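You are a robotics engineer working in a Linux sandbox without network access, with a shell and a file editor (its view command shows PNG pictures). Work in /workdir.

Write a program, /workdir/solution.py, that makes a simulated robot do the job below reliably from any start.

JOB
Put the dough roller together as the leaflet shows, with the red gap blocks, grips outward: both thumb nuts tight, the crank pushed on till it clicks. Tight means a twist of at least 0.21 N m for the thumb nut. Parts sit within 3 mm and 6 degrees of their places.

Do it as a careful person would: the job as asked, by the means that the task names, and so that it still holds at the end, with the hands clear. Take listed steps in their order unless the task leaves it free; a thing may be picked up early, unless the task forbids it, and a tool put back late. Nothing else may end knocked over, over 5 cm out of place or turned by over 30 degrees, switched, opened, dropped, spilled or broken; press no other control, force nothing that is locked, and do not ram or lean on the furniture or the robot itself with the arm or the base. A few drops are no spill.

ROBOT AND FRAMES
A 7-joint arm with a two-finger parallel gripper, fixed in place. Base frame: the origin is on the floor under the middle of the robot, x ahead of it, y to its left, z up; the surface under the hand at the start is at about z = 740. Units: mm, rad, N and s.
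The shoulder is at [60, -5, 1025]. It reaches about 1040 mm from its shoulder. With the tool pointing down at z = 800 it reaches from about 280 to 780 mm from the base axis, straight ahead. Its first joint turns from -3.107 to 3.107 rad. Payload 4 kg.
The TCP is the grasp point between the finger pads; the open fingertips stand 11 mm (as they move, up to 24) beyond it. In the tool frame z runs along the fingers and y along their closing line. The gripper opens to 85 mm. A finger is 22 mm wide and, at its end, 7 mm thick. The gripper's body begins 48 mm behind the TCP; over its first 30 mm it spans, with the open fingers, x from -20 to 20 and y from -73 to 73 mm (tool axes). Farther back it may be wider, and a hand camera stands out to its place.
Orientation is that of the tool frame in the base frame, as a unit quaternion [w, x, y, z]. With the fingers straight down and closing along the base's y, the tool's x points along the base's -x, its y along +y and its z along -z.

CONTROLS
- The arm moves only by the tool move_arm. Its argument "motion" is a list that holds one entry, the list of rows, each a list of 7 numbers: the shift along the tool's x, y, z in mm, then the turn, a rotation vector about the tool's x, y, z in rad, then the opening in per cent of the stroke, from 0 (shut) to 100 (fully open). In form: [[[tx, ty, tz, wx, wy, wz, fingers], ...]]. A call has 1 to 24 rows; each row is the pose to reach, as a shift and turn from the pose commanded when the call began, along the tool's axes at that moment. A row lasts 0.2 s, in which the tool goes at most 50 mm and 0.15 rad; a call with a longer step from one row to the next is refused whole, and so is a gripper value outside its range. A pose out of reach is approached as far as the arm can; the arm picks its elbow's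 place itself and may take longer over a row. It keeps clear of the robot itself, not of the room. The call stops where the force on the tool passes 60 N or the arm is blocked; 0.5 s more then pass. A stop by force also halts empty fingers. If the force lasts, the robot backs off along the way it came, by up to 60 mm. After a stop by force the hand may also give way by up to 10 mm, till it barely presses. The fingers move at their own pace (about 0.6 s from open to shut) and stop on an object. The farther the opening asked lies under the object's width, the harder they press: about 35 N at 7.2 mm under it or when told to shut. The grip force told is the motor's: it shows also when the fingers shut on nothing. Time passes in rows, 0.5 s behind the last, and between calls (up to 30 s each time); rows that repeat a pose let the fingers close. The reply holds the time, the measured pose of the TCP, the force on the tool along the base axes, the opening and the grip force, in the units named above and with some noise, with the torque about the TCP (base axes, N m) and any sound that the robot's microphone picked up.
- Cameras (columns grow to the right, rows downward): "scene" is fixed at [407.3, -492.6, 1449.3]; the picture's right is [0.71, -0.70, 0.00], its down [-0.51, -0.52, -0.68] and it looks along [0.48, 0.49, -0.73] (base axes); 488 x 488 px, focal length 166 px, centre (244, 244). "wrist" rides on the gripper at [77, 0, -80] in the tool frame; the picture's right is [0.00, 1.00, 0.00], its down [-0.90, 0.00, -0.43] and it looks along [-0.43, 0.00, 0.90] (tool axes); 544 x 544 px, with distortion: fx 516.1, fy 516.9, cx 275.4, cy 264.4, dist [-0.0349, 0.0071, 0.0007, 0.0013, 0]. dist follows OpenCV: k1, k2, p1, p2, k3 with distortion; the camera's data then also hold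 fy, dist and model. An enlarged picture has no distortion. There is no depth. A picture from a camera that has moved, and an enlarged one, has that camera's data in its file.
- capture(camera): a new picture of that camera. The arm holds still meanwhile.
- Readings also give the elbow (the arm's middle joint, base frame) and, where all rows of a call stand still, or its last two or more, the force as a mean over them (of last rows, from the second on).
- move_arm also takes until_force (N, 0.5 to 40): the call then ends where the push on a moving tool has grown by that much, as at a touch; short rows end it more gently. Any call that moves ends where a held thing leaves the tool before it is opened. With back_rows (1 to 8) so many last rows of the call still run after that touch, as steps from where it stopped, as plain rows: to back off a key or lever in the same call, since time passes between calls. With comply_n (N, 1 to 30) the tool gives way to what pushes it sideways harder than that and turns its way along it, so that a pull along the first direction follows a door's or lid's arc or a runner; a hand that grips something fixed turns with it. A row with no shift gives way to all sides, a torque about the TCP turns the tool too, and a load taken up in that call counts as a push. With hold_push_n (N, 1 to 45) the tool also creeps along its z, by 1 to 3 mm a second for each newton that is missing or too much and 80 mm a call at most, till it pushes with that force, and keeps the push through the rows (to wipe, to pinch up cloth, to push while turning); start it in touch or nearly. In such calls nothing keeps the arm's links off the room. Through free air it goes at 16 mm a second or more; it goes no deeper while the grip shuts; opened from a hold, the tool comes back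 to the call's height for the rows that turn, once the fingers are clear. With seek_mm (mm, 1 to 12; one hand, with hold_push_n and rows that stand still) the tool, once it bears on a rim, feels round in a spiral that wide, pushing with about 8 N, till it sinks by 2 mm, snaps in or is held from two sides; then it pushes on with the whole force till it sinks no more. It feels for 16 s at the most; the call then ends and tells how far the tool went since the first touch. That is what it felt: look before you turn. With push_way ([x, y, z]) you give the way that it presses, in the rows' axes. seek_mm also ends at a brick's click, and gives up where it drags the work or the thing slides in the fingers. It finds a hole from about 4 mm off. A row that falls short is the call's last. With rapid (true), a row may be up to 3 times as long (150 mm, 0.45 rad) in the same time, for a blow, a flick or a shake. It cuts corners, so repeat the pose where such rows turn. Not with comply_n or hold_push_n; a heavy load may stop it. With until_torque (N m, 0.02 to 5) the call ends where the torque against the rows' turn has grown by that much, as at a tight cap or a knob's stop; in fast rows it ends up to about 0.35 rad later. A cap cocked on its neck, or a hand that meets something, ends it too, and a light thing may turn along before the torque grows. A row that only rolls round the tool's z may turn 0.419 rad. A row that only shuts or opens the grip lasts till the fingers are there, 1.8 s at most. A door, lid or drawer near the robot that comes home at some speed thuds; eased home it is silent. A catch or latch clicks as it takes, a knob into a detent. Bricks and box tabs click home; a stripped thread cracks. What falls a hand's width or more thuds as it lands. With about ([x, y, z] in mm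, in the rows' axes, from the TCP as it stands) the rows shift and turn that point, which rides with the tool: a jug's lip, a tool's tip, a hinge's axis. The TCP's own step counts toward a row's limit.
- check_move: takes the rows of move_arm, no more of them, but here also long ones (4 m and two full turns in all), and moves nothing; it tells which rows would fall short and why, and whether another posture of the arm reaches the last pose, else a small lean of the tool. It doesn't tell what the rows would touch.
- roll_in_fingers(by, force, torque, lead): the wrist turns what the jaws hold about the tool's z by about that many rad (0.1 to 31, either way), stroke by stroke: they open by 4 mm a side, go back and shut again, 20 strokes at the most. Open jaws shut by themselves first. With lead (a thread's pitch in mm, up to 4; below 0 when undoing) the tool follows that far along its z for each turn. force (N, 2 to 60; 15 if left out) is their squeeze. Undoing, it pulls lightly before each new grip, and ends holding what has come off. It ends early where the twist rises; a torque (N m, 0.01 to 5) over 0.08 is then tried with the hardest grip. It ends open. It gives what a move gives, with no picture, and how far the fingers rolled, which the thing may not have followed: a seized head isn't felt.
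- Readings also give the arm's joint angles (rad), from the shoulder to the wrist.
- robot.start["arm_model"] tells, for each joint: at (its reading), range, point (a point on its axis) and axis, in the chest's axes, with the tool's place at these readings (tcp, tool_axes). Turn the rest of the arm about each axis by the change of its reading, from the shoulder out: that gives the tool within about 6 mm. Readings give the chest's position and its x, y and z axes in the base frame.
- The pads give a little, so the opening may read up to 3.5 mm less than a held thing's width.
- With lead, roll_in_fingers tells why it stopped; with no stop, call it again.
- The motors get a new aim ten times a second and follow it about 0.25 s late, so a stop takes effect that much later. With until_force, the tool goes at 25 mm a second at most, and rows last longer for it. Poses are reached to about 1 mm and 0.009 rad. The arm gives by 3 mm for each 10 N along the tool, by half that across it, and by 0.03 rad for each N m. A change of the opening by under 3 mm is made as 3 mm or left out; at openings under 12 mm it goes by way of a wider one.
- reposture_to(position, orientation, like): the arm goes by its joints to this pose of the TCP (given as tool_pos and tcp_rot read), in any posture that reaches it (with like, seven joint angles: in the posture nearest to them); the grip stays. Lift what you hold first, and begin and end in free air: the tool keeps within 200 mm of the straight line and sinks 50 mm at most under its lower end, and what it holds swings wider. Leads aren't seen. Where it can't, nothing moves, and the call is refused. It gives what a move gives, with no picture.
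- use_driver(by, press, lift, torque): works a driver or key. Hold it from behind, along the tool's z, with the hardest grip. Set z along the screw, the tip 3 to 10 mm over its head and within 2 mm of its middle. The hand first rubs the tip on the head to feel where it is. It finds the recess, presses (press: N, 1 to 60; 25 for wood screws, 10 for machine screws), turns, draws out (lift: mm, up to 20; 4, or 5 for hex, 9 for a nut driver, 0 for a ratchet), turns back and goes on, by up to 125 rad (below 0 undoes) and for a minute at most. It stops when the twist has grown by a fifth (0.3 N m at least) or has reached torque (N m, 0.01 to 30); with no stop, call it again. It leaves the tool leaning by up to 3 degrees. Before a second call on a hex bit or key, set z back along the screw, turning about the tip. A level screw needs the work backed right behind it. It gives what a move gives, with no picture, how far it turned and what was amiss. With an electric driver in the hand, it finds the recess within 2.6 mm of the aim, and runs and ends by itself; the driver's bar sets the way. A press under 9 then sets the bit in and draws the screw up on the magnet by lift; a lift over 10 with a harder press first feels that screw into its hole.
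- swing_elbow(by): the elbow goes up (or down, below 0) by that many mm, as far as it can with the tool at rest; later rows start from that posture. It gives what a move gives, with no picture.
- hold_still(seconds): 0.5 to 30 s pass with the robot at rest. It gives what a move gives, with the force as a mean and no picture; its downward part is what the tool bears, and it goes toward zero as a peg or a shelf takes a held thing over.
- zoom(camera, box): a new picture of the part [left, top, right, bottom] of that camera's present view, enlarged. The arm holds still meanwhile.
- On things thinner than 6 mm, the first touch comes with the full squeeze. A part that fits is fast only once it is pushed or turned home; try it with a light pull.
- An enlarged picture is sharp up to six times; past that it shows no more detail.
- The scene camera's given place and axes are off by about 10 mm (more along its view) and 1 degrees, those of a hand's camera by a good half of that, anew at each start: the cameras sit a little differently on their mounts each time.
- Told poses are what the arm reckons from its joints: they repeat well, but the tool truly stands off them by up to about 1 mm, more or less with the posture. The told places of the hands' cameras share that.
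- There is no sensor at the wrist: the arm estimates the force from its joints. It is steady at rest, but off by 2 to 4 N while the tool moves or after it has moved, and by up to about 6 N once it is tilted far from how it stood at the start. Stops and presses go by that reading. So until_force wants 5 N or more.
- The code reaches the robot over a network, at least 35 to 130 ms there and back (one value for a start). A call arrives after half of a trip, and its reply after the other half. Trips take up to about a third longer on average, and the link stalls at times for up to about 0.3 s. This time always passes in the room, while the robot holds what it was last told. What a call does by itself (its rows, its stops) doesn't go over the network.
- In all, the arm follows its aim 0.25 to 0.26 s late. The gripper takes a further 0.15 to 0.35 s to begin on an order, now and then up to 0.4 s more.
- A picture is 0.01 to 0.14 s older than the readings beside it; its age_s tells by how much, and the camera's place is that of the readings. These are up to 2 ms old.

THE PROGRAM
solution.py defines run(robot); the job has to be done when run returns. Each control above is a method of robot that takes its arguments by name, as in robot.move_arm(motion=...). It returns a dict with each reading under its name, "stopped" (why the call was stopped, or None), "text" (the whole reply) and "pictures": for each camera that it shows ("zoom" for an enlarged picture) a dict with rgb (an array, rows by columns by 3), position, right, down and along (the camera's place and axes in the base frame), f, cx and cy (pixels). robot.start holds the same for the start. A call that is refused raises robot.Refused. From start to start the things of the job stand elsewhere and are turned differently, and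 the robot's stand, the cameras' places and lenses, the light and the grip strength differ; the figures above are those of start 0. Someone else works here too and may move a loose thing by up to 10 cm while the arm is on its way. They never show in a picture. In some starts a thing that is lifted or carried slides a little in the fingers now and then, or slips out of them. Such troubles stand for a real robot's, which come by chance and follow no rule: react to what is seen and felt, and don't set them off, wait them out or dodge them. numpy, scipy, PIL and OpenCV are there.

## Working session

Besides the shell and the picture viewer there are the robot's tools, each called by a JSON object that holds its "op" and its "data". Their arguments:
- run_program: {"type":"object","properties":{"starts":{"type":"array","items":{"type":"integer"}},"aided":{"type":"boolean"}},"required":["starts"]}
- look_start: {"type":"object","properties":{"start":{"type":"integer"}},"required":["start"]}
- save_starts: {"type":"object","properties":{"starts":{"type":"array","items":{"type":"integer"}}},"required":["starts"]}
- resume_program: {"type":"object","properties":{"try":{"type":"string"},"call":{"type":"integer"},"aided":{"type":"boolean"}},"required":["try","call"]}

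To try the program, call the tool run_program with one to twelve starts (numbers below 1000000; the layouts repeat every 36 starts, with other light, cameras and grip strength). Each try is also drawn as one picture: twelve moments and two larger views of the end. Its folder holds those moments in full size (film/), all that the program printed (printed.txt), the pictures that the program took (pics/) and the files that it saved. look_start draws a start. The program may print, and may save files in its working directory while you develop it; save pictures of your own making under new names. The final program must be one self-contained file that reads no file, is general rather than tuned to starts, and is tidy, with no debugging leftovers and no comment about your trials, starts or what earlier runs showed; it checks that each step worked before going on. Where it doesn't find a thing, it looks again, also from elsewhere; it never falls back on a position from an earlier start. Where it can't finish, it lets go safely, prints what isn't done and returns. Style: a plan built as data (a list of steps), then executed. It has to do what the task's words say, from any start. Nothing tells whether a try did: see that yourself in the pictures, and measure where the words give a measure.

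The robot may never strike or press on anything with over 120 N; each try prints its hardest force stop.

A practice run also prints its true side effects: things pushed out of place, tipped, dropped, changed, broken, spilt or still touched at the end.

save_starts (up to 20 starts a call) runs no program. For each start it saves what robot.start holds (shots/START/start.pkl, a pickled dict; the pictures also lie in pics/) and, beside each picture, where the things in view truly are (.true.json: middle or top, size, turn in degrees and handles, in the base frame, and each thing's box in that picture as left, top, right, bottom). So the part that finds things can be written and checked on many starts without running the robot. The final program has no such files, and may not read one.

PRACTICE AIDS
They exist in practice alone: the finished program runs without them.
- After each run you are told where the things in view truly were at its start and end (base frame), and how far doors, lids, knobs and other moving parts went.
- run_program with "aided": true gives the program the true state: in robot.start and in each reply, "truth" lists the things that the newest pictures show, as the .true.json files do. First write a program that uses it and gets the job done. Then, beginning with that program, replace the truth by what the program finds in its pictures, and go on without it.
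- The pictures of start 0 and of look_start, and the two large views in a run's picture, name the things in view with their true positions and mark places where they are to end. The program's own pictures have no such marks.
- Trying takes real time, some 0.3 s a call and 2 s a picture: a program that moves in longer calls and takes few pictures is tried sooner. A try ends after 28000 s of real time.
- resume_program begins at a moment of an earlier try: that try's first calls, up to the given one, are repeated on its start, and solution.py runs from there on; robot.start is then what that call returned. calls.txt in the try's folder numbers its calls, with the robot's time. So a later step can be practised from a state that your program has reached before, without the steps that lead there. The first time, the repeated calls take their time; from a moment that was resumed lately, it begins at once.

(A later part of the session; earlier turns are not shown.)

```bash
cd /workdir && cat src/d_things.py src/e_arm.py src/f_bench.py
```

```text
# ---------------------------------------------------------------- kinds of things, and finding them

def ramp(value, none, full):
    return np.clip((value - none) / (full - none), 0, 1)


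def green(view):
    _, warm, yellow = view.hues()
    return ramp(warm, -0.38, -0.55) * ramp(yellow, -0.55, -0.42)


def red(view):
    return ramp(view.hues()[1], 0.35, 0.6)


def blue(view):
    return ramp(view.hues()[2], -0.5, -0.65)


def brass(view):
    light, _, yellow = view.hues()
    return np.maximum(ramp(yellow, 0.3, 0.5), 0.6 * ramp(light, 0.42, 0.5))


def beech(view):
    _, warm, yellow = view.hues()
    return ramp(warm + yellow, 0.13, 0.24) * ramp(warm, 0.45, 0.35) * ramp(yellow, 0.4, 0.3)


def grey(view):
    _, warm, yellow = view.hues()
    return ramp(yellow, -0.08, -0.2) * ramp(yellow, -0.6, -0.45) * ramp(warm, -0.5, -0.38) * ramp(warm, 0, -0.1)


def busy(view, width=2):
    return cv2.dilate(view.edges[0].astype(np.float32), np.ones((width, width), np.uint8))


def polished(view):
    return ramp(view.hues()[2], -0.08, -0.25) + 0.3 * busy(view)


def wooden(view):
    _, warm, yellow = view.hues()
    return (np.abs(warm) < 0.15) & (np.abs(yellow) < 0.12)


def paper(view):
    return ramp(view.hues()[2], -0.06, -0.14)


def tipped(rolls, pitches=(0,)):
    """A thing's directions that point up when it is rolled and pitched by these angles."""
    return [(turn(Y, pitch) @ turn(X, roll))[2, :3] for roll in rolls for pitch in pitches]


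def lying(ups, levels=(TABLE, BOARD)):
    return list(itertools.product(ups, levels))


# sign: what marks likely places; tint: its colour, if that is steady; period: the turn after which it looks the same;
# rests: the usual ways it lies, as (its direction that points up, the level of its lowest point);
# askew: the directions that may point up where it has fallen on other things; sure: a merit that ends a search
Kind = namedtuple("Kind", "name shape sign tint period rests askew sure", defaults=[(), 0.46])
BLOCK_UPS = [Z, Y, -Y, -Z, X, -X, unit([1, 0, 1.2]), unit([-1, 0, 1.2])]
ROLLER_ASKEW, FLAT_ASKEW = tipped([0], range(-50, 51, 10)), tipped(range(0, 181, 12), range(-24, 25, 12))
FEED_RESTS = lying(tipped([0, *range(42, 123, 10), 180])) + lying(tipped(range(54, 80, 10), (-20, -10, 10, 20)), [TABLE])
KINDS = {kind.name: kind for kind in (
    Kind("leaflet", LEAFLET, green, paper, 360, lying([Z], [TABLE]), sure=0.62),
    Kind("frame", FRAME, green, green, 360, lying([Z], [TABLE])),
    Kind("bridge", BRIDGE, green, green, 360, lying(tipped([0, 29, 75, 180])), FLAT_ASKEW),
    Kind("board", BOARD_SHAPE, busy, None, 180, lying([Z], [TABLE]), sure=0.7),
    Kind("cradles", CRADLES, None, None, 360, []),
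    Kind("wooden roller", WOOD, beech, beech, 180, lying([Z]), ROLLER_ASKEW),
    Kind("steel roller", STEEL, grey, grey, 360, lying([Z]), ROLLER_ASKEW, 0.4),
    Kind("red block", RED, red, red, 360, lying(BLOCK_UPS), [X, -X, *tipped(range(0, 360, 30), range(-60, 61, 30))]),
    Kind("blue block", BLUE, blue, blue, 360, lying([Z, Y, -Y])),
    Kind("thumb nut", NUT, brass, brass, 360, lying(tipped([0, 45, 90, 180])), tipped(range(0, 181, 20))),
    Kind("crank", CRANK, grey, grey, 360, lying([Z, -Z]), tipped(range(0, 360, 20), range(-40, 41, 20))),
    Kind("feed table", FEED, polished, None, 360, FEED_RESTS, FLAT_ASKEW, 0.52))}
CELL = 8
GRID = np.stack(np.meshgrid(np.arange(150, 1100, CELL), np.arange(-750, 750, CELL), [0], indexing="ij"), -1)[:, :, 0]


def from_above(views, sign, levels, others=()):
    """The views' mean of a sign over the grid's cells, at each of the levels."""
    amount, looks = 0, 0.3
    for view in views:
        free = (~view.covered(others)).astype(np.float32)
        pixels = np.vstack([view.pixels(GRID + level * Z) for level in levels]).astype(np.float32)
        amount += cv2.remap(cv2.blur(sign(view).astype(np.float32) * free, (5, 5)), pixels, None, cv2.INTER_LINEAR)
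        looks += cv2.remap(free, pixels, None, cv2.INTER_LINEAR)
    return (amount / looks).reshape(len(levels), *GRID.shape[:2])


def table_top(views):
    """The grid's cells that lie well inside the table's rim."""
    wood = cv2.erode((from_above(views, wooden, [TABLE])[0] > 0.5).astype(np.uint8), np.ones((3, 3), np.uint8))
    cv2.fillConvexPoly(wood, cv2.convexHull(cv2.findNonZero(wood)), 1)
    return cv2.erode(wood, np.ones((5, 5), np.uint8)) > 0


def likely_places(views, kind, levels, others, top, count):
    """Places over the table where the views show most of the kind's sign, the likeliest first."""
    shape = kind.shape
    layers = from_above(views, lambda v: kind.sign(v) * busy(v, 9), levels, others)
    amount = np.array([cv2.GaussianBlur(layer * (top | (shape is LEAFLET)), (0, 0), 0.4 * shape.radius / CELL) for layer in layers])
    places = []
    while len(places) < count and amount.max() > 0.005:
        layer, *cell = np.unravel_index(amount.argmax(), amount.shape)
        places.append(GRID[tuple(cell)] + levels[layer] * Z)
        amount[:, np.linalg.norm((GRID - places[-1])[..., :2], axis=2) < max(0.8 * shape.radius, 25)] = 0
    return places


def best_of(finds, enough=1):
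    """The (merit, pose) of most merit, or the first with enough."""
    best = (0, None)
    for found in finds:
        best = found if found[0] > best[0] else best
        if best[0] > enough:
            break
    return best


def find(views, kind, others, top):
    """The best fitting pose of a kind of thing that lies as usual anywhere in the views, and its merit."""
    span = max(0.8 * kind.shape.radius, 20)
    places = likely_places(views, kind, [TABLE + 10 + kind.shape.high[2] / 3], others, top, 8)
    return best_of((locate(views, kind, kind.rests, place, span, others, keep=4) for place in places), kind.sure)


def find_askew(views, kind, others, masks, top):
    """The same for a thing that may lie on others, at any height and slant."""
    shape, finds = kind.shape, []
    rises = [resting(shape, up, 0, 0, (0, 0))[2] @ np.r_[shape.middle, 1] for up in kind.askew]
    for place in likely_places(views, kind, np.arange(TABLE + 10, TABLE + 160, 8), masks, top, 2):
        levels = place[2] + np.linspace(-1, 0.5, 4) * np.clip(shape.radius / 3, 8, 20)
        rests = [(up, level - rise) for up, rise in zip(kind.askew, rises) for level in levels if level - rise > TABLE - 8]
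        finds.append(locate(views, kind, rests, place, max(0.6 * shape.radius, 16), others, masks, keep=10))
    return best_of(finds)


# ---------------------------------------------------------------- the arm

SHOULDER, UPPER_ARM, FOREARM, HAND_LENGTH = np.array([60, 0, 1025]), 421, 314.3, 309.5
ARM_LENGTH, WRIST_BEND = 731, 114


class Trouble(Exception):
    """A step could not be done this time."""


def wrist_centre(tool):
    return tool[..., :3, 3] - HAND_LENGTH * tool[..., :3, 2] - SHOULDER


def reach_left(tool):
    """How much farther (mm) the arm could stretch or fold with the tool at this pose."""
    stretch = np.linalg.norm(wrist_centre(tool), axis=-1)
    return np.minimum(ARM_LENGTH - stretch, stretch - 290)


def forearm(tool):
    """The elbow, taken to stand straight up, and the wrist."""
    centre = wrist_centre(tool)
    stretch, out = np.linalg.norm(centre, axis=-1, keepdims=True), unit(centre)
    along = np.clip((stretch ** 2 + UPPER_ARM ** 2 - FOREARM ** 2) / (2 * stretch), -UPPER_ARM, UPPER_ARM)
    return SHOULDER + along * out + np.sqrt(UPPER_ARM ** 2 - along ** 2) * unit(Z - out[..., 2:] * out), SHOULDER + centre


def reachable(tool, spare=0):
    elbow, wrist = forearm(tool)
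    return (reach_left(tool) > spare) & (angle(wrist - elbow, tool[..., :3, 2]) < WRIST_BEND)


def inward_bend(tool):
    """How far (as a sine) the wrist bends the same way as the elbow; around 0 it is apt to flip."""
    elbow, wrist = forearm(tool)
    return (np.cross(unit(np.cross(Z, wrist - SHOULDER)), unit(wrist - elbow)) * tool[..., :3, 2]).sum(-1)


def lean_of(tool):
    return angle(tool[..., :3, 2], -Z)


def roll_of(tool):
    """About the last joint's angle (degrees) with the elbow up: 0 has the camera on the far side."""
    x, z = tool[..., :3, 0], tool[..., :3, 2]
    upright = x + (z - Z) * x[..., 2:] / np.maximum(1 - z[..., 2:], 1e-6)
    return (heading(upright) - heading(wrist_centre(tool)) + 180) % 360 - 180


def tool_at(at, pointing, roll):
    tool = shift(at) @ swing(-Z, pointing)
    way = heading(np.asarray(at) - HAND_LENGTH * unit(pointing) - SHOULDER)
    return tool @ turn(Z, way + roll + 180) @ DOWN


def within_reach(tool, spare=2):
    """The pose drawn toward the shoulder, level, till the arm reaches it."""
    centre = wrist_centre(tool)
    excess = np.linalg.norm(centre[:2]) - np.sqrt(max((ARM_LENGTH - spare) ** 2 - centre[2] ** 2, 0))
    return shift(-max(excess, 0) * unit(centre * (1, 1, 0))) @ tool


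def between(A, B, mm, degrees):
    """Poses from A (left out) to B in even steps of at most that size."""
    distance, turned = gap(A, B)
    count = max(1, int(np.ceil(max(distance / mm, turned / degrees))))
    return [nudged(A, offset(A, B) * k / count) for k in range(1, count + 1)]


def dense(path, mm, degrees):
    return [T for A, B in zip(path, path[1:]) for T in between(A, B, mm, degrees)]


def batches(poses, most):
    return np.array_split(poses, -(-len(poses) // most))


def sweep(start, start_roll, goal):
    """Poses some 25 mm or 10 degrees apart from start to goal, on which the last joint keeps off its ends."""
    roll = roll_of(goal)
    if abs(roll) > 165 and roll * start_roll < 0:
        roll -= 360 * np.sign(roll)
    a, b = start[:3, 3], goal[:3, 3]
    count = int(max(abs(roll - start_roll) / 10, np.linalg.norm((b - a)[:2]) / 25, angle(start[:3, 2], goal[:3, 2]) / 10)) + 1
    return [tool_at(a + s * (b - a), (1 - s) * start[:3, 2] + s * goal[:3, 2], start_roll + s * (roll - start_roll))
            for s in np.linspace(0, 1, count + 1)]


def thinned(path, mm=1.5, degrees=1.5):
    """The path without the poses that lie on the line between those that are kept."""
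    A, B = path[0], path[-1]
    whole, scale = offset(A, B), np.repeat([1 / mm, np.degrees(1) / degrees], 3)
    steps = np.array([offset(A, T) for T in path]) * scale
    shares = np.clip(steps @ (whole * scale) / max((whole * scale) @ (whole * scale), 1e-9), 0, 1)
    misses = np.linalg.norm(steps - np.outer(shares, whole * scale), axis=1)
    k = int(misses.argmax()) if misses.max() > 1 else len(path) // 2
    if len(path) < 3 or misses.max() <= 1 and gap(A, B)[1] < 90:
        return [A, B]
    return thinned(path[:k + 1], mm, degrees)[:-1] + thinned(path[k:], mm, degrees)


class Arm:
    """The robot's controls in terms of tool poses in the base frame. `aim` is the pose that rows count from."""

    def __init__(self, robot):
        self.robot, self.asked, self.heard, self.bumps = robot, STROKE, [], []
        self.take(robot.start)

    def take(self, reply, aim=None):
        w, x, y, z = reply["tcp_rot"]
        self.tool = pose(Rotation.from_quat([x, y, z, w]).as_matrix(), reply["tool_pos"])
        self.opening, self.force = reply["gripper_width"], np.array(reply["wrist_force"])
        self.joints = np.degrees(reply["joint angles"])
        cut_short = reply["stopped"] or "commanded pose" in reply["text"] or "out of reach" in reply["text"]
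        self.aim = self.tool if aim is None or cut_short else aim
        self.heard += [line for line in reply["text"].splitlines() if line.startswith("heard")]
        self.reply = reply
        return reply

    @property
    def roll(self):
        roll = roll_of(self.tool)
        return roll - 360 * np.sign(roll) * (roll * self.joints[6] < -110 ** 2)

    @property
    def twist(self):
        """How far (degrees) the upper arm or the forearm is turned about itself."""
        return np.abs(self.joints[[2, 4]]).max()

    def rows(self, poses):
        rows, last = [], np.zeros(3)
        for T in poses:
            step = inv(self.aim) @ T
            short = rotvec(step)
            last = min(short, short - 2 * np.pi * unit(short), key=lambda w: np.linalg.norm(w - last))
            rows.append([*map(float, step[:3, 3]), *map(float, last), 100 * self.asked / STROKE])
        return [rows]

    def reaches(self, poses):
        paths = (thinned([self.aim, *poses], size, size)[1:] for size in (1.5, 4, 8, 16, 32, 64))
        try:
            reply = self.robot.check_move(motion=self.rows(next(path for path in paths if len(path) <= 24)))
        except self.robot.Refused:
            return False
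        return "fall short" not in reply["text"]

    def follow(self, poses, mm=45, degrees=8, **options):
        """Moves through the poses; tells whether the arm was stopped on the way."""
        for part in batches(dense([self.aim, *poses], mm, degrees), 20):
            steps = dense([self.aim, part[0]], 48, 8.4) + list(part[1:])
            if self.take(self.robot.move_arm(motion=self.rows(steps), **options), part[-1])["stopped"]:
                return True
            if gap(self.tool, part[-1])[0] > 12:
                return True
        return False

    def go(self, *poses, mm=45):
        """Moves through free air. After a bump it notes the place and goes back a little the way it came."""
        path = [self.aim, *dense([self.aim, *poses], 15, 3)]
        if self.follow(poses, mm):
            why = (self.reply["stopped"] or "the arm fell short").split(";")[0]
            if "held thing" not in why:
                self.bumps.append(self.tool)
                at = int(np.argmin([sum(gap(T, self.tool)) for T in path]))
                self.follow(path[max(at - 5, 0):max(at, 1)][::-1], 15)
            raise Trouble(why)
        self.aim = self.tool

    def raise_elbow(self):
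        if abs(self.joints[2]) > 18:
            self.take(self.robot.swing_elbow(by=300))

    def reposture(self, tool, joints):
        """Goes by the joints to a pose, in the posture nearest to those angles, if the arm can."""
        x, y, z, w = map(float, Rotation.from_matrix(tool[:3, :3]).as_quat())
        try:
            self.take(self.robot.reposture_to(position=tool[:3, 3].tolist(), orientation=[w, x, y, z], like=joints))
        except self.robot.Refused:
            pass

    def grip(self, opening):
        self.asked = float(np.clip(opening, 0, STROKE))
        self.take(self.robot.move_arm(motion=self.rows([self.aim] * 2)), self.aim)


# ---------------------------------------------------------------- what stands on the table, and ways round it

class Thing:
    """A thing that has been seen. Once it is built in, `seat` is its pose in the frame's axes.

    `fast` tells that it is screwed tight or has clicked home; a nut has been `turned` by that many rad on its stud."""

    def __init__(self, kind, T):
        self.kind, self.name, self.shape = kind, kind.name, kind.shape
        self.pose, self.seat, self.fast, self.turned = T, None, False, 0

    @property
    def middle(self):
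        return apply(self.pose, self.shape.middle)


class Bench:
    """`top` marks the grid's cells on the table; the hand keeps between its `ends` (in y), where walls may stand.

    `missed` lists poses of the tool that are better not tried again: where a grasp has failed or a part was parked."""

    def __init__(self, scene_camera):
        self.things, self.top, self.ends, self.scene_camera = [], None, (-np.inf, np.inf), scene_camera
        self.missed = []

    def set_top(self, top):
        self.top, self.ends = top, (GRID[top][:, 1].min() - 20, GRID[top][:, 1].max() + 20)

    def named(self, name):
        return [thing for thing in self.things if thing.name == name]

    @property
    def frame(self):
        return self.named("frame")[0]

    def others(self, *skip):
        return [(thing.shape, thing.pose) for thing in self.things if thing not in skip]

    def lookalikes(self, thing):
        """The other things that could be taken for this one by their colour."""
        return [(other.shape, other.pose) for other in self.things
                if other is not thing and (other.shape is LEAFLET or other.kind.tint is thing.kind.tint)]

    def place_cradles(self):
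        """The cradles are fixed on that board, and that end of it, where the steel roller lies at first."""
        guesses = [board.pose @ twin for board in self.named("board") for twin in spun(Z, 180)]
        if len(guesses) == 4 and self.named("cradles"):
            cradles = self.named("cradles")[0]
            cradles.pose = min(guesses, key=lambda T: sum(gap(T, cradles.pose)))
        elif len(guesses) == 4 and self.named("steel roller"):
            middle = self.named("steel roller")[0].middle
            T = min(guesses, key=lambda T: np.linalg.norm(apply(T, STEEL_CRADLE) - middle))
            self.things.append(Thing(KINDS["cradles"], T))

    def move_frame(self, T):
        self.frame.pose = T
        for thing in self.things:
            if thing.seat is not None:
                thing.pose = T @ thing.seat

    def room(self, shape, T, skip=(), far=12):
        """How far a shape at this pose is from the table, its ends and the things on it, up to `far` mm."""
        _, y, z = apply(T, shape.corners).T
        least = min(far, z.min() - TABLE, y.min() - self.ends[0], self.ends[1] - y.max())
        for other, U in self.others(*skip):
            if least > 0:
                least = clearance(shape, T, other, U, least)
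        return least

    def hand_room(self, tool, opening, skip=(), far=12):
        """The same for the hand and the arm's links; only the fingers may touch the things to skip."""
        elbow, wrist = forearm(tool)
        links = np.vstack([np.linspace(SHOULDER, elbow, 24), np.linspace(elbow, wrist, 12)])
        least = min(self.room(WRIST, tool, (), far + 3) - 3, np.linalg.norm(links - self.scene_camera, axis=1).min() - 75)
        for leaflet in self.named("leaflet"):
            least = min(least, LEAFLET.distance(apply(inv(leaflet.pose), links)).min() - 55)
        return self.room(fingers(opening), tool, skip, least) if least > 0 else least

    def carry_room(self, tool, opening, load, far=12):
        """The same for the hand with its load, which is None or a thing and its pose in the tool's axes."""
        if load is None:
            return self.hand_room(tool, opening, (), far)
        thing, held = load
        kept, self.things = self.things, [other for other in self.things if other is not thing]
        least = self.room(thing.shape, tool @ held, (), self.hand_room(tool, opening, (), far))
        self.things = kept
        return least

    def clear(self, path, opening, load):
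        """Whether the hand and its load keep clear along a path: by 9 mm, or less where its ends are tight."""
        ends = [(T[:3, 3], self.carry_room(T, opening, load) - 1) for T in (path[0], path[-1])]
        for T in dense(path, 14, 7):
            need = min(9, *(least + 0.04 * np.linalg.norm(T[:3, 3] - at) for at, least in ends))
            if not reachable(T, -3) or self.carry_room(T, opening, load) < need:
                return False
        return True

    def hop(self, poses, floor, opening, load):
        """The poses, each at the least height over `floor` at which it and its neighbours are well clear."""
        def raised(T, z):
            return within_reach(shift(0, 0, z - T[2, 3]) @ T)

        heights = [next((z for z in np.arange(floor, 1260, 14) if self.carry_room(raised(T, z), opening, load, 16) > 15), 1260)
                   for T in poses]
        heights = np.array([max(heights[max(k - 1, 0):k + 2]) for k in range(len(poses))])
        heights = np.minimum(np.maximum.accumulate(heights), np.maximum.accumulate(heights[::-1])[::-1])
        return [raised(T, z) for T, z in zip(poses, heights)]

    def routes(self, start, roll, goal, opening, load=None):
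        """Clear ways from one pose of the tool to another, low ones first; each is a list of legs."""
        if load is None:
            straight = [start, *sweep(start, roll, goal)[1:-1], goal]
            if self.clear(straight, opening, load):
                yield [straight[1:]]

        def backed(T, along, outward):
            centre = T[:3, 3] if load is None else apply(T @ load[1], load[0].shape.middle)
            away = (centre - self.frame.middle) * (1, 1, 0) if outward else 0 * Z
            return shift(outward * unit(away) * (np.linalg.norm(away) < 170)) @ T @ shift(0, 0, -along) if T[2, 3] < 1000 else T

        lowest_end = min(start[2, 3], goal[2, 3])
        backs = [(0, 0), *[(0, 50)] * len(self.named("frame")), (90, 0), (180, 0)]
        for floor, back in itertools.product((lowest_end + 12, max(lowest_end + 60, 980)), backs):
            first, last = backed(start, *back), backed(goal, *back)
            over = self.hop(sweep(first, roll, last), floor, opening, load)
            if over[0][2, 3] < first[2, 3]:
                over[0] = first
            if over[-1][2, 3] < last[2, 3]:
                over[-1] = last
            legs = [[first], over[:1], over[1:], [last], [goal]]
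            legs = [leg for leg, before in zip(legs, [[start]] + legs) if max(gap(before[-1], leg[-1])) > 0.5]
            if self.clear([start] + sum(legs, []), opening, load):
                yield legs
```

```bash
cd /workdir && cat src/g_grasps.py
```

```text
# ---------------------------------------------------------------- grasps, and choosing among them

# tool: the tool's pose in the part's axes
Grasp = namedtuple("Grasp", "tool width cost")
# part: a pose of the part; it comes and goes along `way` for `mouth` mm; lean: the most that the tool may lean there;
# early: how far the part has still to slide by itself from there; floor: a level that the hand has to stay over
Spot = namedtuple("Spot", "part way mouth cost lean early floor", defaults=(Z, 20, 0, 80, 0, TABLE))
# opening: that of the open fingers; back: where the open hand comes from or goes to
Hold = namedtuple("Hold", "cost spot tool opening back")


def pinch(point, closing, pointing, width, depth, cost=0):
    """The two grasps (camera on either side) whose fingertips stand `depth` mm beyond the point."""
    at = np.asarray(point, float) + (depth - fingertip(width)) * pointing
    return [Grasp(pose(np.c_[np.cross(y, pointing), y, pointing], at), width, cost) for y in (closing, -closing)]


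def downward(axis, degrees):
    return -turn(axis, degrees)[:3, 2]


def all_round(point, closing, width, step, depths, cost, asides=(0,)):
    """Grasps on one closing line from all its sides, with the pads `asides` mm off it."""
    grasps = []
    for degrees, depth, aside in itertools.product(range(0, 360, step), depths, asides):
        pointing = turn(closing, degrees)[:3, :3] @ np.roll(closing, 1)
        grasps += pinch(point + aside * np.cross(closing, pointing), closing, pointing, width, depth, cost - depth + abs(aside))
    return grasps


def face_grasps(closing, low, high, cost):
    """Grasps on two opposite faces of a box; the less of them the pads cover, the more they cost."""
    size, middle = np.subtract(high, low), np.add(high, low) / 2
    face = np.array(list(itertools.product(*(np.arange(0.5, s) - s / 2 for s in np.where(closing, 1, size)))))
    grasps = []
    for grasp in all_round(middle, closing, size @ closing, 15, (-2.5, 2, 6), 0, (-10, -5, 0, 5, 10)):
        x, _, z = apply(inv(grasp.tool), middle + face).T
        covered = ((np.abs(x) < 10.5) & (z < fingertip(grasp.width) - 0.5)).sum()
        if covered > 28:
            grasps.append(grasp._replace(cost=cost + 1500 / covered))
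    return grasps


def roller_grasps():
    return [g for x, pitch, depth in itertools.product((0.5, -12, 13, -24, 25), range(-32, 33, 8), (10, 4))
            for g in pinch((x, 0, 0), Y, downward(Y, pitch), 36, depth, abs(x) + 4 * (10 - depth))]


def block_grasps():
    grasps = []
    for pitch, out in itertools.product(range(-20, 71, 10), (0, 3.5)):
        sin, cos = np.sin(np.radians(pitch)), np.cos(np.radians(pitch))
        z = 12 + 7 * abs(sin)
        x = 5.5 + out + (11 * cos if pitch >= 0 else (11 - (27.9 - z) * sin) / cos)
        grasps += pinch((x, 0, z), Y, downward(Y, pitch), 14, 0, 1.5 * out)
    tab = (3.4, -7, 11), (16, 7, 27.9)
    faces = [(X, (-16, -7, 11), (16, 7, 22.1), -3), (Y, *tab, 8), (Z, *tab, 14), (Y, (0, -9.9, 0.3), (3.4, 9.9, 27.9), 10),
             (Z, (-13.2, -6, 0), (3.4, 6, 27.9), 8)]
    return grasps + [g for face in faces for g in face_grasps(*face)]


def bar_grasps(point, width, depth, rolls, pitches):
    """Grasps across a round bar that runs along x."""
    return [g for pitch, roll in itertools.product(pitches, rolls)
            for g in pinch(point, turn(X, roll)[:3, 1], turn(X, roll)[:3, :3] @ downward(Y, pitch), width, depth)]


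def bridge_grasps():
    grasps = [g._replace(cost=x) for x in (0, 28)
              for g in bar_grasps((x, 0, 7), 13.8, 6, range(-180, 180, 15), range(-30, 31, 10))]
    return grasps + all_round((CHEEK_X, 0, 4), Y, 64, 15, (3,), 70)


def crank_grasps():
    grasps = [g._replace(cost=cost) for point, cost in (((15, 37, 0), 0), ((31, 37, 0), 16), ((-16, 0, 0), 90))
              for g in bar_grasps(point, 21.4, 7, range(-180, 180, 15), range(-30, 41, 10))]
    return grasps + all_round((19.3, 37, 0), X, 51.4, 15, (5,), 90) + all_round((-11, 0, 0), X, 22, 15, (5,), 90)


def nut_grasps():
    upright = [g for pitch in (0, 2, 4, 6) for g in pinch((0, 0, 11), Y, downward(Y, pitch), 29.5, 6.5, 8 * pitch)]
    on_faces = [g for depth in (-2, 3, 8) for g in pinch((0, 0, 7.5), Z, X, 15, depth, 30 - depth)]
    on_rim = [all_round((0, 0, 10), Y, 29.5, 10, (depth,), cost, (-6, 0, 6))[::2] for depth, cost in ((3, 14), (-1.5, 50))]
    return upright + on_faces + sum(on_rim, [])


def feed_grasps():
    grasps = all_round((0, 0, 60.6), Y, 53.8, 15, (6,), 60) + all_round((0, 0, 60.6), Z, 4.8, 30, (-12,), 50)
    grasps += [g for z in (42, 28, 14) for g in all_round((SOCKET_X, 0, z), X, 8, 15, (6,), 82 - z)]
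    for roll, y in itertools.product(range(-90, 91, 10), (-16, -8, 0, 8, 16)):
        sin, cos = abs(np.sin(np.radians(roll))), np.cos(np.radians(roll))
        if y * roll <= 0:
            grasps += pinch((55.5, y, 64.8 + max(8 * sin, 11 * sin - 3 * cos)), X, downward(X, roll), 4.6, 0,
                            0.1 * abs(y + 16 * np.sin(np.radians(roll))))
    return grasps


# twins: turns that leave the part as it is; parks: its directions that point up where it is put down for a new grasp
Handling = namedtuple("Handling", "grasps twins parks")
HANDLING = {
    "steel roller": Handling(roller_grasps, spun(X, 10), [Z]),
    "wooden roller": Handling(roller_grasps, [a @ b for a in spun(Z, 180) for b in spun(X, 10)], [Z]),
    "red block": Handling(block_grasps, [np.eye(4)], [Z, Y, -Y, X, -X, -Z]),
    "bridge": Handling(bridge_grasps, spun(Z, 180), tipped([29, 90, 180])),
    "thumb nut": Handling(nut_grasps, spun(Z, 20), [Z, X, -Z]),
    "feed table": Handling(feed_grasps, spun(Z, 180), tipped([68.5, 90, 180])),
    "crank": Handling(crank_grasps, [np.eye(4)], [Z, -Z])}


@lru_cache(None)
def grasps_of(name):
    """The part's grasps in which only the pads touch it."""
    shape = KINDS[name].shape
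    return [g for g in HANDLING[name].grasps() if clearance(fingers(g.width + 2), g.tool, shape, np.eye(4)) > 0.3
            and clearance(WRIST, g.tool, shape, np.eye(4)) > 3]


def strain(spot, tool):
    """A cost for poses of the tool at a spot that are hard on the arm; endless for those out of reach."""
    lean, roll = lean_of(tool), np.abs(roll_of(tool))
    able = (lean < spot.lean) & (roll < 166) & reachable(tool) & reachable(shift(spot.way * spot.mouth) @ tool)
    strains = [lean / 20, (roll - 60) / 50, (30 - reach_left(tool)) / 12, (0.35 - inward_bend(tool)) / 0.1]
    return np.where(able, spot.cost + (np.maximum(strains, 0) ** 2).sum(0), np.inf)


def best_hold(bench, thing, spots, grasp):
    """The best way to have the part in this grasp at any of the spots, or None."""
    options = []
    for spot in spots:
        tool = spot.part @ grasp.tool
        if lean_of(tool) < spot.lean:
            missed = sum(max(gap(tool, T)) < 12 for T in bench.missed)
            options.append((float(strain(spot, tool)) + 50 * missed, spot, tool))
    best, lay = Hold(np.inf, None, None, None, None), thing.pose
    for cost, spot, tool in sorted(options, key=lambda option: option[0]):
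        if cost + 2 < best.cost:
            hold = free_hold(bench, thing, spot, tool, grasp.width)
            if hold is not None and cost + hold.cost < best.cost:
                best = hold._replace(cost=cost + hold.cost)
    thing.pose = lay
    return best if best.spot else None


def free_hold(bench, thing, spot, tool, width):
    """How the hand can come to and go from the part at this spot; the cost tells how tight that is."""
    least = 8
    for out in np.linspace(0, spot.mouth, int(spot.mouth / 20) + 2):
        thing.pose = shift(spot.way * out) @ spot.part
        least = min(least, bench.hand_room(shift(spot.way * out) @ tool, width, [thing], least))
        if least < 1.2:
            return None
    thing.pose, holds = spot.part, []
    for spread, away in itertools.product((18, 9), (-tool[:3, 2], Z)):
        room, back = least, shift(55 * away) @ tool
        for T in [tool] + between(tool, back, 19, 10):
            room = min(room, bench.hand_room(T, width + spread, [thing], room)) if room >= 1.2 else room
        if room >= 1.2 and reachable(back):
            holds.append(Hold(16 / room + (18 - spread) / 3, spot, tool, width + spread, back))
            if room == least:
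                break
    return min(holds, key=lambda hold: hold.cost, default=None)


def best_grasp(bench, thing, spot):
    """The best grasp on the part at this spot, and its hold."""
    spots = twinned(thing, [spot])
    options = [(grasp, hold) for grasp in grasps_of(thing.name) if (hold := best_hold(bench, thing, spots, grasp))]
    if not options:
        raise Trouble(f"the hand can't get at the {thing.name}")
    return min(options, key=lambda option: option[0].cost / 2 + option[1].cost)


def pushes(bench, crank, degrees):
    """Clear paths of the tool, the handiest first, on which the shut fingertips push the crank's handle so far round."""
    def clear(tool, T):
        crank.pose = T
        room, crank.pose = bench.hand_room(tool, 0), lay
        return room > 3

    lay, side, tips, options = crank.pose, np.sign(degrees), pad_shape(0).corners, []
    arc = [lay @ turn(X, part) for part in np.linspace(-20 * side, degrees, 9)]
    for x, push in itertools.product((24, 38), (side * Z, unit([0, 0.7, side]))):
        touched, forward = [apply(T, (x, 37, 0) - 10.7 * push) for T in arc], arc[-1][:3, :3] @ push
        ahead = [lay, lay, *(T @ shift(10 * push) for T in arc[1:-1]), arc[-1] @ shift(4 * push), arc[-1]]
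        for lean, way, roll in itertools.product(range(8, 70, 12), range(0, 360, 20), range(-150, 151, 30)):
            tool = tool_at(touched[-1], turn(Z, way)[:3, :3] @ downward(Y, lean), roll)
            if tool[:3, 2] @ forward > 0:
                tip = max(apply(tool, tips), key=forward.dot)
                path = [shift(point - tip) @ tool for point in touched]
                path = [path[0] @ shift(0, 0, -25), *path, shift(-10 * forward) @ path[-1] @ shift(0, 0, -25)]
                options.append((strain(Spot(lay), np.array(path)).max() + x / 8 + 6 * push[1], path, ahead))
    for cost, path, ahead in sorted(options, key=lambda option: option[0]):
        if np.isfinite(cost) and all(map(clear, path[::-1], ahead[::-1])):
            yield path


def ways_out(bench, thing):
    """Spots for the part as it lies: straight up if it comes free that way, else to the sides where it does."""
    def room(move):
        return bench.room(thing.shape, shift(move) @ thing.pose, [thing])

    def spot(way):
        for out in range(5, 170, 5):
            if room(way * out) < least:
                return []
            if out >= 20 and all(room(way * out + up * Z) > 7 for up in range(0, 150, 15)):
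                return [Spot(thing.pose, way, out, out / 20)]
        return []

    least = min(room(0 * Z), 0) - 1.5
    sides = [turn(Z, yaw)[:3, :3] @ unit([1, 0, rise]) for yaw in range(0, 360, 30) for rise in (2, 0.7, 0.15)]
    return spot(Z) or sorted(sum(map(spot, sides), []), key=lambda s: s.mouth)[:6] or [Spot(thing.pose, Z, 80)]


def parking_spots(bench, thing):
    """Spots in free, handy places of the table where the part could be put down."""
    shape, handling = thing.shape, HANDLING[thing.name]
    cells = GRID[::3, ::3][cv2.erode(bench.top.astype(np.uint8), np.ones((15, 15), np.uint8))[::3, ::3] > 0]
    places = []
    for level in (TABLE, BOARD):
        points = cells + (level + 14) * Z
        free = np.minimum(np.abs(points[:, 1:2] - bench.ends).min(1) - 50, 130)
        edge = np.full(len(points), -1e3)
        for other in bench.things:
            local = apply(inv(other.pose), points)
            if other.name == "board":
                edge = np.maximum(edge, (BOARD_SHAPE.high - np.abs(local))[:, :2].min(1))
            elif other is not thing:
                free = np.minimum(free, other.shape.distance(local))
        edge *= 1 if level == BOARD else -1
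        out = np.linalg.norm((points - SHOULDER)[:, :2], axis=1)
        score = free - 0.3 * np.abs(out - 520) - 0.08 * np.linalg.norm(points - thing.middle, axis=1)
        fits = (free > shape.radius + 12) & (edge > shape.radius + 6)
        places += [(s, p, level) for s, p in zip(score[fits], points[fits])]
    chosen = []
    for _, point, level in sorted(places, key=lambda place: -place[0]):
        if len(chosen) < 3 and all(np.linalg.norm(point - other) > 110 for other, _ in chosen):
            chosen.append((point, level))
    return [Spot(resting(shape, up, level + 2, yaw, point), early=2, floor=level) for point, level in chosen
            for up in handling.parks for yaw in range(0, 360, 360 if shape is NUT and up[2] else 40)]


def twinned(thing, spots):
    return [spot._replace(part=spot.part @ twin) for spot in spots for twin in HANDLING[thing.name].twins]


class Planner:
    """Finds the cheapest chain of carries that takes a part to its seat, by way of the table if need be.

    `costs` has a row for each site (where the part lies, its seat, places to park it) and a column for each grasp.
    An entry is a hopeful guess till a chain needs it; then its hold is worked out and kept in `holds`."""

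    def __init__(self, bench, thing, seats):
        self.bench, self.thing, self.grasps, self.holds = bench, thing, grasps_of(thing.name), {}
        sites = [ways_out(bench, thing), seats, *([spot] for spot in parking_spots(bench, thing))]
        self.sites = [twinned(thing, spots) for spots in sites]
        tools = np.array([g.tool for g in self.grasps])
        hands = np.array([apply(g.tool, np.vstack([fingers(g.width).corners, WRIST.corners])) for g in self.grasps])

        def guess(spot):
            room = np.minimum((hands @ spot.part[2, :3]).min(1) + spot.part[2, 3] - spot.floor, 8)
            return np.where(room < 1.2, np.inf, strain(spot, spot.part @ tools) + 16 / np.maximum(room, 1))

        self.costs = np.array([np.min([guess(spot) for spot in spots], 0) for spots in self.sites])
        self.costs += [g.cost / 2 for g in self.grasps]

    def cheapest_chain(self):
        """Pairs of site and grasp, two for each carry."""
        left = np.where(np.arange(len(self.sites)) == 1, 0, np.inf)
        for _ in range(4):
            onward = (self.costs[1:] + left[1:, None]).min(0)
            left = np.minimum(left, (self.costs + onward).min(1) + 30)
        chain, site = [], 0
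        while site != 1 and np.isfinite(left[site]):
            number = int((self.costs[site] + onward).argmin())
            chain += [(site, number), (1 + int((self.costs[1:, number] + left[1:]).argmin()), number)]
            site = chain[-1][0]
        return chain

    def first_carry(self):
        """The first two pairs of the cheapest chain that can be done; none if there is no such chain."""
        while True:
            chain = self.cheapest_chain()
            unknown = next((pair for pair in chain if pair not in self.holds), None)
            if unknown is None:
                return chain[:2]
            grasp = self.grasps[unknown[1]]
            hold = self.holds[unknown] = best_hold(self.bench, self.thing, self.sites[unknown[0]], grasp)
            self.costs[unknown] = np.inf if hold is None else hold.cost + grasp.cost / 2
```

```bash
cd /workdir && cat src/h_scout.py
```

```text
# ---------------------------------------------------------------- moving about and looking

STOCK = [("leaflet", 1), ("frame", 1), ("bridge", 1), ("board", 2), ("wooden roller", 1), ("steel roller", 1),
         ("red block", 2), ("blue block", 2), ("thumb nut", 2), ("crank", 1), ("feed table", 1)]
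SEEN = 0.36
HIGH, EASY_JOINTS = (650, 0, 1120), [0, 0.2, 0, 1.7, 0, 0.5, 0]


class Scout:
    """Moves the arm through free air, and keeps the bench up to date from the hand camera."""

    def __init__(self, robot):
        self.robot, self.arm, self.bench = robot, Arm(robot), Bench(robot.start["pictures"]["scene"]["position"])
        self.camera = Camera(robot.start["pictures"]["wrist"], self.arm.tool)
        self.load, self.width, self.origin = None, 0, None

    def route(self, goal):
        def unbumped(legs):
            path = dense([arm.aim, *sum(legs, [])], 14, 7)
            return not any(max(gap(T, bump)) < 20 for bump in arm.bumps for T in path)

        arm = self.arm
        routes = filter(unbumped, self.bench.routes(arm.aim, arm.roll, goal, arm.opening, self.load))
        return next((legs for legs in itertools.islice(routes, 4) if not legs or arm.reaches(sum(legs, []))), None)

    def travel(self, goal):
        """Goes to the goal if there is a way, in short stages: on a long one the elbow would sink to the side."""
        arm, legs = self.arm, self.route(goal)
        for leg in legs or ():
            poses = dense(thinned([arm.aim, *leg]), 45 if self.load is None else 32, 8)
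            for stage in batches(poses, 6):
                arm.go(*stage)
                arm.raise_elbow()
        return legs is not None

    def compose(self):
        """Brings the empty arm back to the posture that its ways are planned for: elbow up, and no joint flipped."""
        for lean in (45, 60, 20):
            start, goal = (tool_at(HIGH, downward(Y, -lean), roll) for roll in (self.arm.roll, 0))
            if self.arm.twist > 65 and self.travel(start):
                note("twisted", self.arm.joints)  # dev
                self.arm.reposture(goal, EASY_JOINTS)
                note("reposture", lean, self.arm.joints)  # dev

    def look(self, point=None, radius=1e4):
        if self.load is not None:
            self.load[0].pose = self.arm.tool @ self.load[1]
        window = self.camera.window(self.arm.tool, self.arm.tool[:3, 3] if point is None else point, radius)
        picture = self.robot.zoom(camera="wrist", box=window)["pictures"]["zoom"]
        return View(picture, self.camera, self.arm.tool, self.arm.opening)

    def survey(self, ahead=0):
        """Pictures of the whole table from above."""
        views, side = [], np.sign(self.arm.tool[1, 3] + 0.01)
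        if self.bench.hand_room(self.arm.tool, self.arm.opening) < 9:
            self.arm.follow([within_reach(shift(0, 0, 30) @ self.arm.aim @ shift(0, 0, -50))], 10, until_force=9)
        for k, y in enumerate((265 * side, 0, -265 * side)):
            for x, z, lean in [(640, 1290, 10), (560, 1270, 40)][::-1 if k == 1 else 1]:
                for more in (0, 6, 12):
                    tool = turn(X, y / 36) @ turn(Y, -lean - more) @ turn(Z, 180) @ DOWN
                    if self.travel(shift((x + ahead - 5 * more, y, z) - (tool @ self.camera.on_tool)[:3, 3]) @ tool):
                        views.append(self.look())
                        break
        if not views:
            raise Trouble("the arm can't get over the table")
        return views

    def viewpoints(self, point, distance, eyes, target):
        """Poses of the tool that aim the camera at the point from other sides than `eyes`, the handiest first."""
        out, options = unit((point - SHOULDER) * (1, 1, 0)), []
        marks = apply(target.pose, target.shape.core)
        for lean, roll in itertools.product((0, 12, 24, 36), range(-150, 151, 30)):
            tool = tool_at(point, out * np.sin(np.radians(lean)) - Z * np.cos(np.radians(lean)), roll)
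            camera = tool @ self.camera.on_tool @ self.camera.mount
            eye = point - distance * camera[:3, 2]
            tool = shift(eye - camera[:3, 3]) @ tool
            if (14 < angle(eye - point, Z) < 50 and all(angle(eye - point, e - point) > 30 for e in eyes)
                    and reachable(tool, 4)):
                hidden = np.any([shape.hides(apply(inv(T), eye), apply(inv(T), marks), -0.5)
                                 for shape, T in self.bench.others(target)] or [marks[:, 0] * 0], axis=0).mean()
                options.append((lean + 0.15 * abs(roll - self.arm.roll) + 0.1 * abs(roll) + 150 * hidden, tool))
        tools = (tool for _, tool in sorted(options, key=lambda option: option[0]))
        return (tool for tool in tools if self.bench.hand_room(tool, self.arm.opening, far=20) > 18)

    def views_of(self, thing, count=2, distance=270, radius=None, eyes=()):
        views = []
        self.compose()
        for _ in range(count):
            tools = self.viewpoints(thing.middle, distance, [*eyes, *(view.eye for view in views)], thing)
            if any(map(self.travel, itertools.islice(tools, 8))):
                views.append(self.look(thing.middle, radius or thing.shape.radius + 28))
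        return views or ([] if eyes else self.survey())

    def stock_up(self, views, stock=STOCK, lost=None):
        """Finds in views of the whole table those things of the stock that aren't known; tells whether all are now."""
        bench = self.bench
        for name, count in stock:
            while len(bench.named(name)) < count:
                score, T = find(views, KINDS[name], bench.others(lost), bench.top)
                note("stock", name, score, T)  # dev
                if score < SEEN:
                    break
                if name == "board":
                    T = fit(views, BOARD_SHAPE, level(T), bench.others(lost), prior=level_prior(level(T), 0.2, 0.05))
                bench.things.append(Thing(KINDS[name], T))
        bench.place_cradles()
        return all(len(bench.named(name)) == count for name, count in stock)

    def take_stock(self):
        """Surveys the table, calibrates the camera on the fingers and the frame, and finds all things."""
        bench, views, spare = self.bench, self.survey(), [-70, 50]
        find_pads(views[::2])
        self.camera.table[:] = np.median(np.concatenate([view.tones[~view.covered()] for view in views]), 0)
        bench.set_top(table_top(views))
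        while not self.stock_up(views, STOCK[:2]) and spare:
            views += self.survey(spare.pop())
        if not bench.named("frame"):
            raise Trouble("the frame was not found")
        close = self.views_of(bench.frame, 4, 370, 160)
        bench.frame.pose = calibrate(self.camera.mount, views, close, FRAME, level(bench.frame.pose))
        note("calibrated", offset(np.eye(4), self.camera.mount), agreement(close, FRAME, bench.frame.pose))  # dev
        while not self.stock_up(views) and spare:
            views += self.survey(spare.pop())

    def review(self, lost):
        """After a thing has moved: surveys the table, and finds anew what else isn't seen in its place. Gives the views."""
        def stands(thing):
            fixed = thing is lost or thing.seat is not None or thing.name in ("leaflet", "frame", "cradles")
            return fixed or thing.name != "board" and merit(views, thing.kind, thing.pose, bench.others(thing, lost)) > 0.42

        bench, views = self.bench, self.survey()
        if agreement(views, FRAME, bench.frame.pose, bench.others(bench.frame)) < 0.3:
            self.follow_frame()
        bench.things = [thing for thing in bench.things if stands(thing)]
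        self.stock_up(views, lost=lost)
        return views

    def find_again(self, thing):
        """Looks for a thing that isn't where it was: all over the table, and from closer where it was."""
        def weighed(score, T):
            far = T is None or np.linalg.norm(apply(T, kind.shape.middle) - thing.middle) > 170
            return score * (0.85 if far else 1), T

        bench, kind, best = self.bench, thing.kind, (0, None)
        close = self.views_of(thing, 3, 400, 1e4)
        wide = self.review(thing)
        others, top = bench.others(thing), bench.top & (np.linalg.norm(GRID, axis=2) < 900)
        for looks in (lambda: close, lambda: wide, lambda: self.survey(-70)):
            views = looks()
            best = best_of([best, weighed(*find(views, kind, others, top))])
            note("find again", thing.name, *best)  # dev
            if best[0] < kind.sure + 0.1:
                score, T = find_askew(views, kind, others, bench.lookalikes(thing), top)
                best = best_of([best, weighed(0.85 * score, T)])
                note("find askew", thing.name, *best)  # dev
            if best[0] >= kind.sure - 0.08:
                break
        if best[0] < SEEN / 2:
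            raise Trouble(f"the {thing.name} was not found")
        thing.pose = best[1]

    def inspect(self, thing):
        """Measures a loose part from close by: as it lay or usually lies, else at any slant."""
        bench, kind = self.bench, thing.kind
        for attempt in range(3):
            views, others, before = self.views_of(thing), bench.others(thing), thing.pose
            foot = lowest(kind.shape, before)
            searches = [([*kind.rests, (before[2, :3], foot)], 22)]
            searches += [(lying(kind.askew, [z]), max(0.4 * kind.shape.radius, 14)) for z in (TABLE, BOARD, max(foot, BOARD + 12))]
            score, T = best_of((locate(views, kind, rests, thing.middle, span, others, bench.lookalikes(thing))
                                for rests, span in searches), kind.sure + 0.08)
            note("inspect", thing.name, score, T)  # dev
            if score > kind.sure - 0.04 * attempt:
                if kind.shape is STEEL:
                    T = max((T @ twin for twin in spun(Z, 180)), key=lambda U: agreement(views, SPLINE, U, others))
                thing.pose = fit(views, kind.shape, T, others, (2, 1.2, 0.8, 0.6))
                show(views, [(kind.shape, thing.pose)], others)  # dev
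                moves = apply(thing.pose, [0 * Z, kind.shape.middle]) - apply(before, [0 * Z, kind.shape.middle])
                if attempt == 0 and np.linalg.norm(moves[:, :2], axis=1).min() > 14:
                    self.review(thing)
                return
            self.find_again(thing)
        raise Trouble(f"the {thing.name} could not be made out")

    def measure_frame(self, views):
        """Fits the frame to the views; tells whether they bear it out."""
        frame = self.bench.frame
        others = self.bench.others(frame)
        T = fit(views, FRAME, frame.pose, others, prior=near(frame.pose, (6, 6, 1), (0.15, 0.15, 3)))
        score = agreement(views, FRAME, T, others)
        note("frame", score, offset(frame.pose, T))  # dev
        if score > 0.33:
            self.bench.move_frame(T)
        return score > 0.33

    def follow_frame(self):
        """Finds the frame anew after it has been moved."""
        frame = self.bench.frame
        loose = [(thing.shape, thing.pose) for thing in self.bench.things if thing.seat is None and thing is not frame]
        score, T = find(self.views_of(frame, 2, 450, 1e4), frame.kind._replace(tint=None), loose, self.bench.top)
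        note("follow frame", score, T)  # dev
        if score < 0.3:
            raise Trouble("the frame was not found")
        self.bench.move_frame(level(T))
        self.measure_frame(self.views_of(frame, 2, 370, 160))


def level(T):
    """The pose set flat on the table."""
    return shift(*T[:2, 3], TABLE) @ turn(Z, heading(T[:3, 0]))
```

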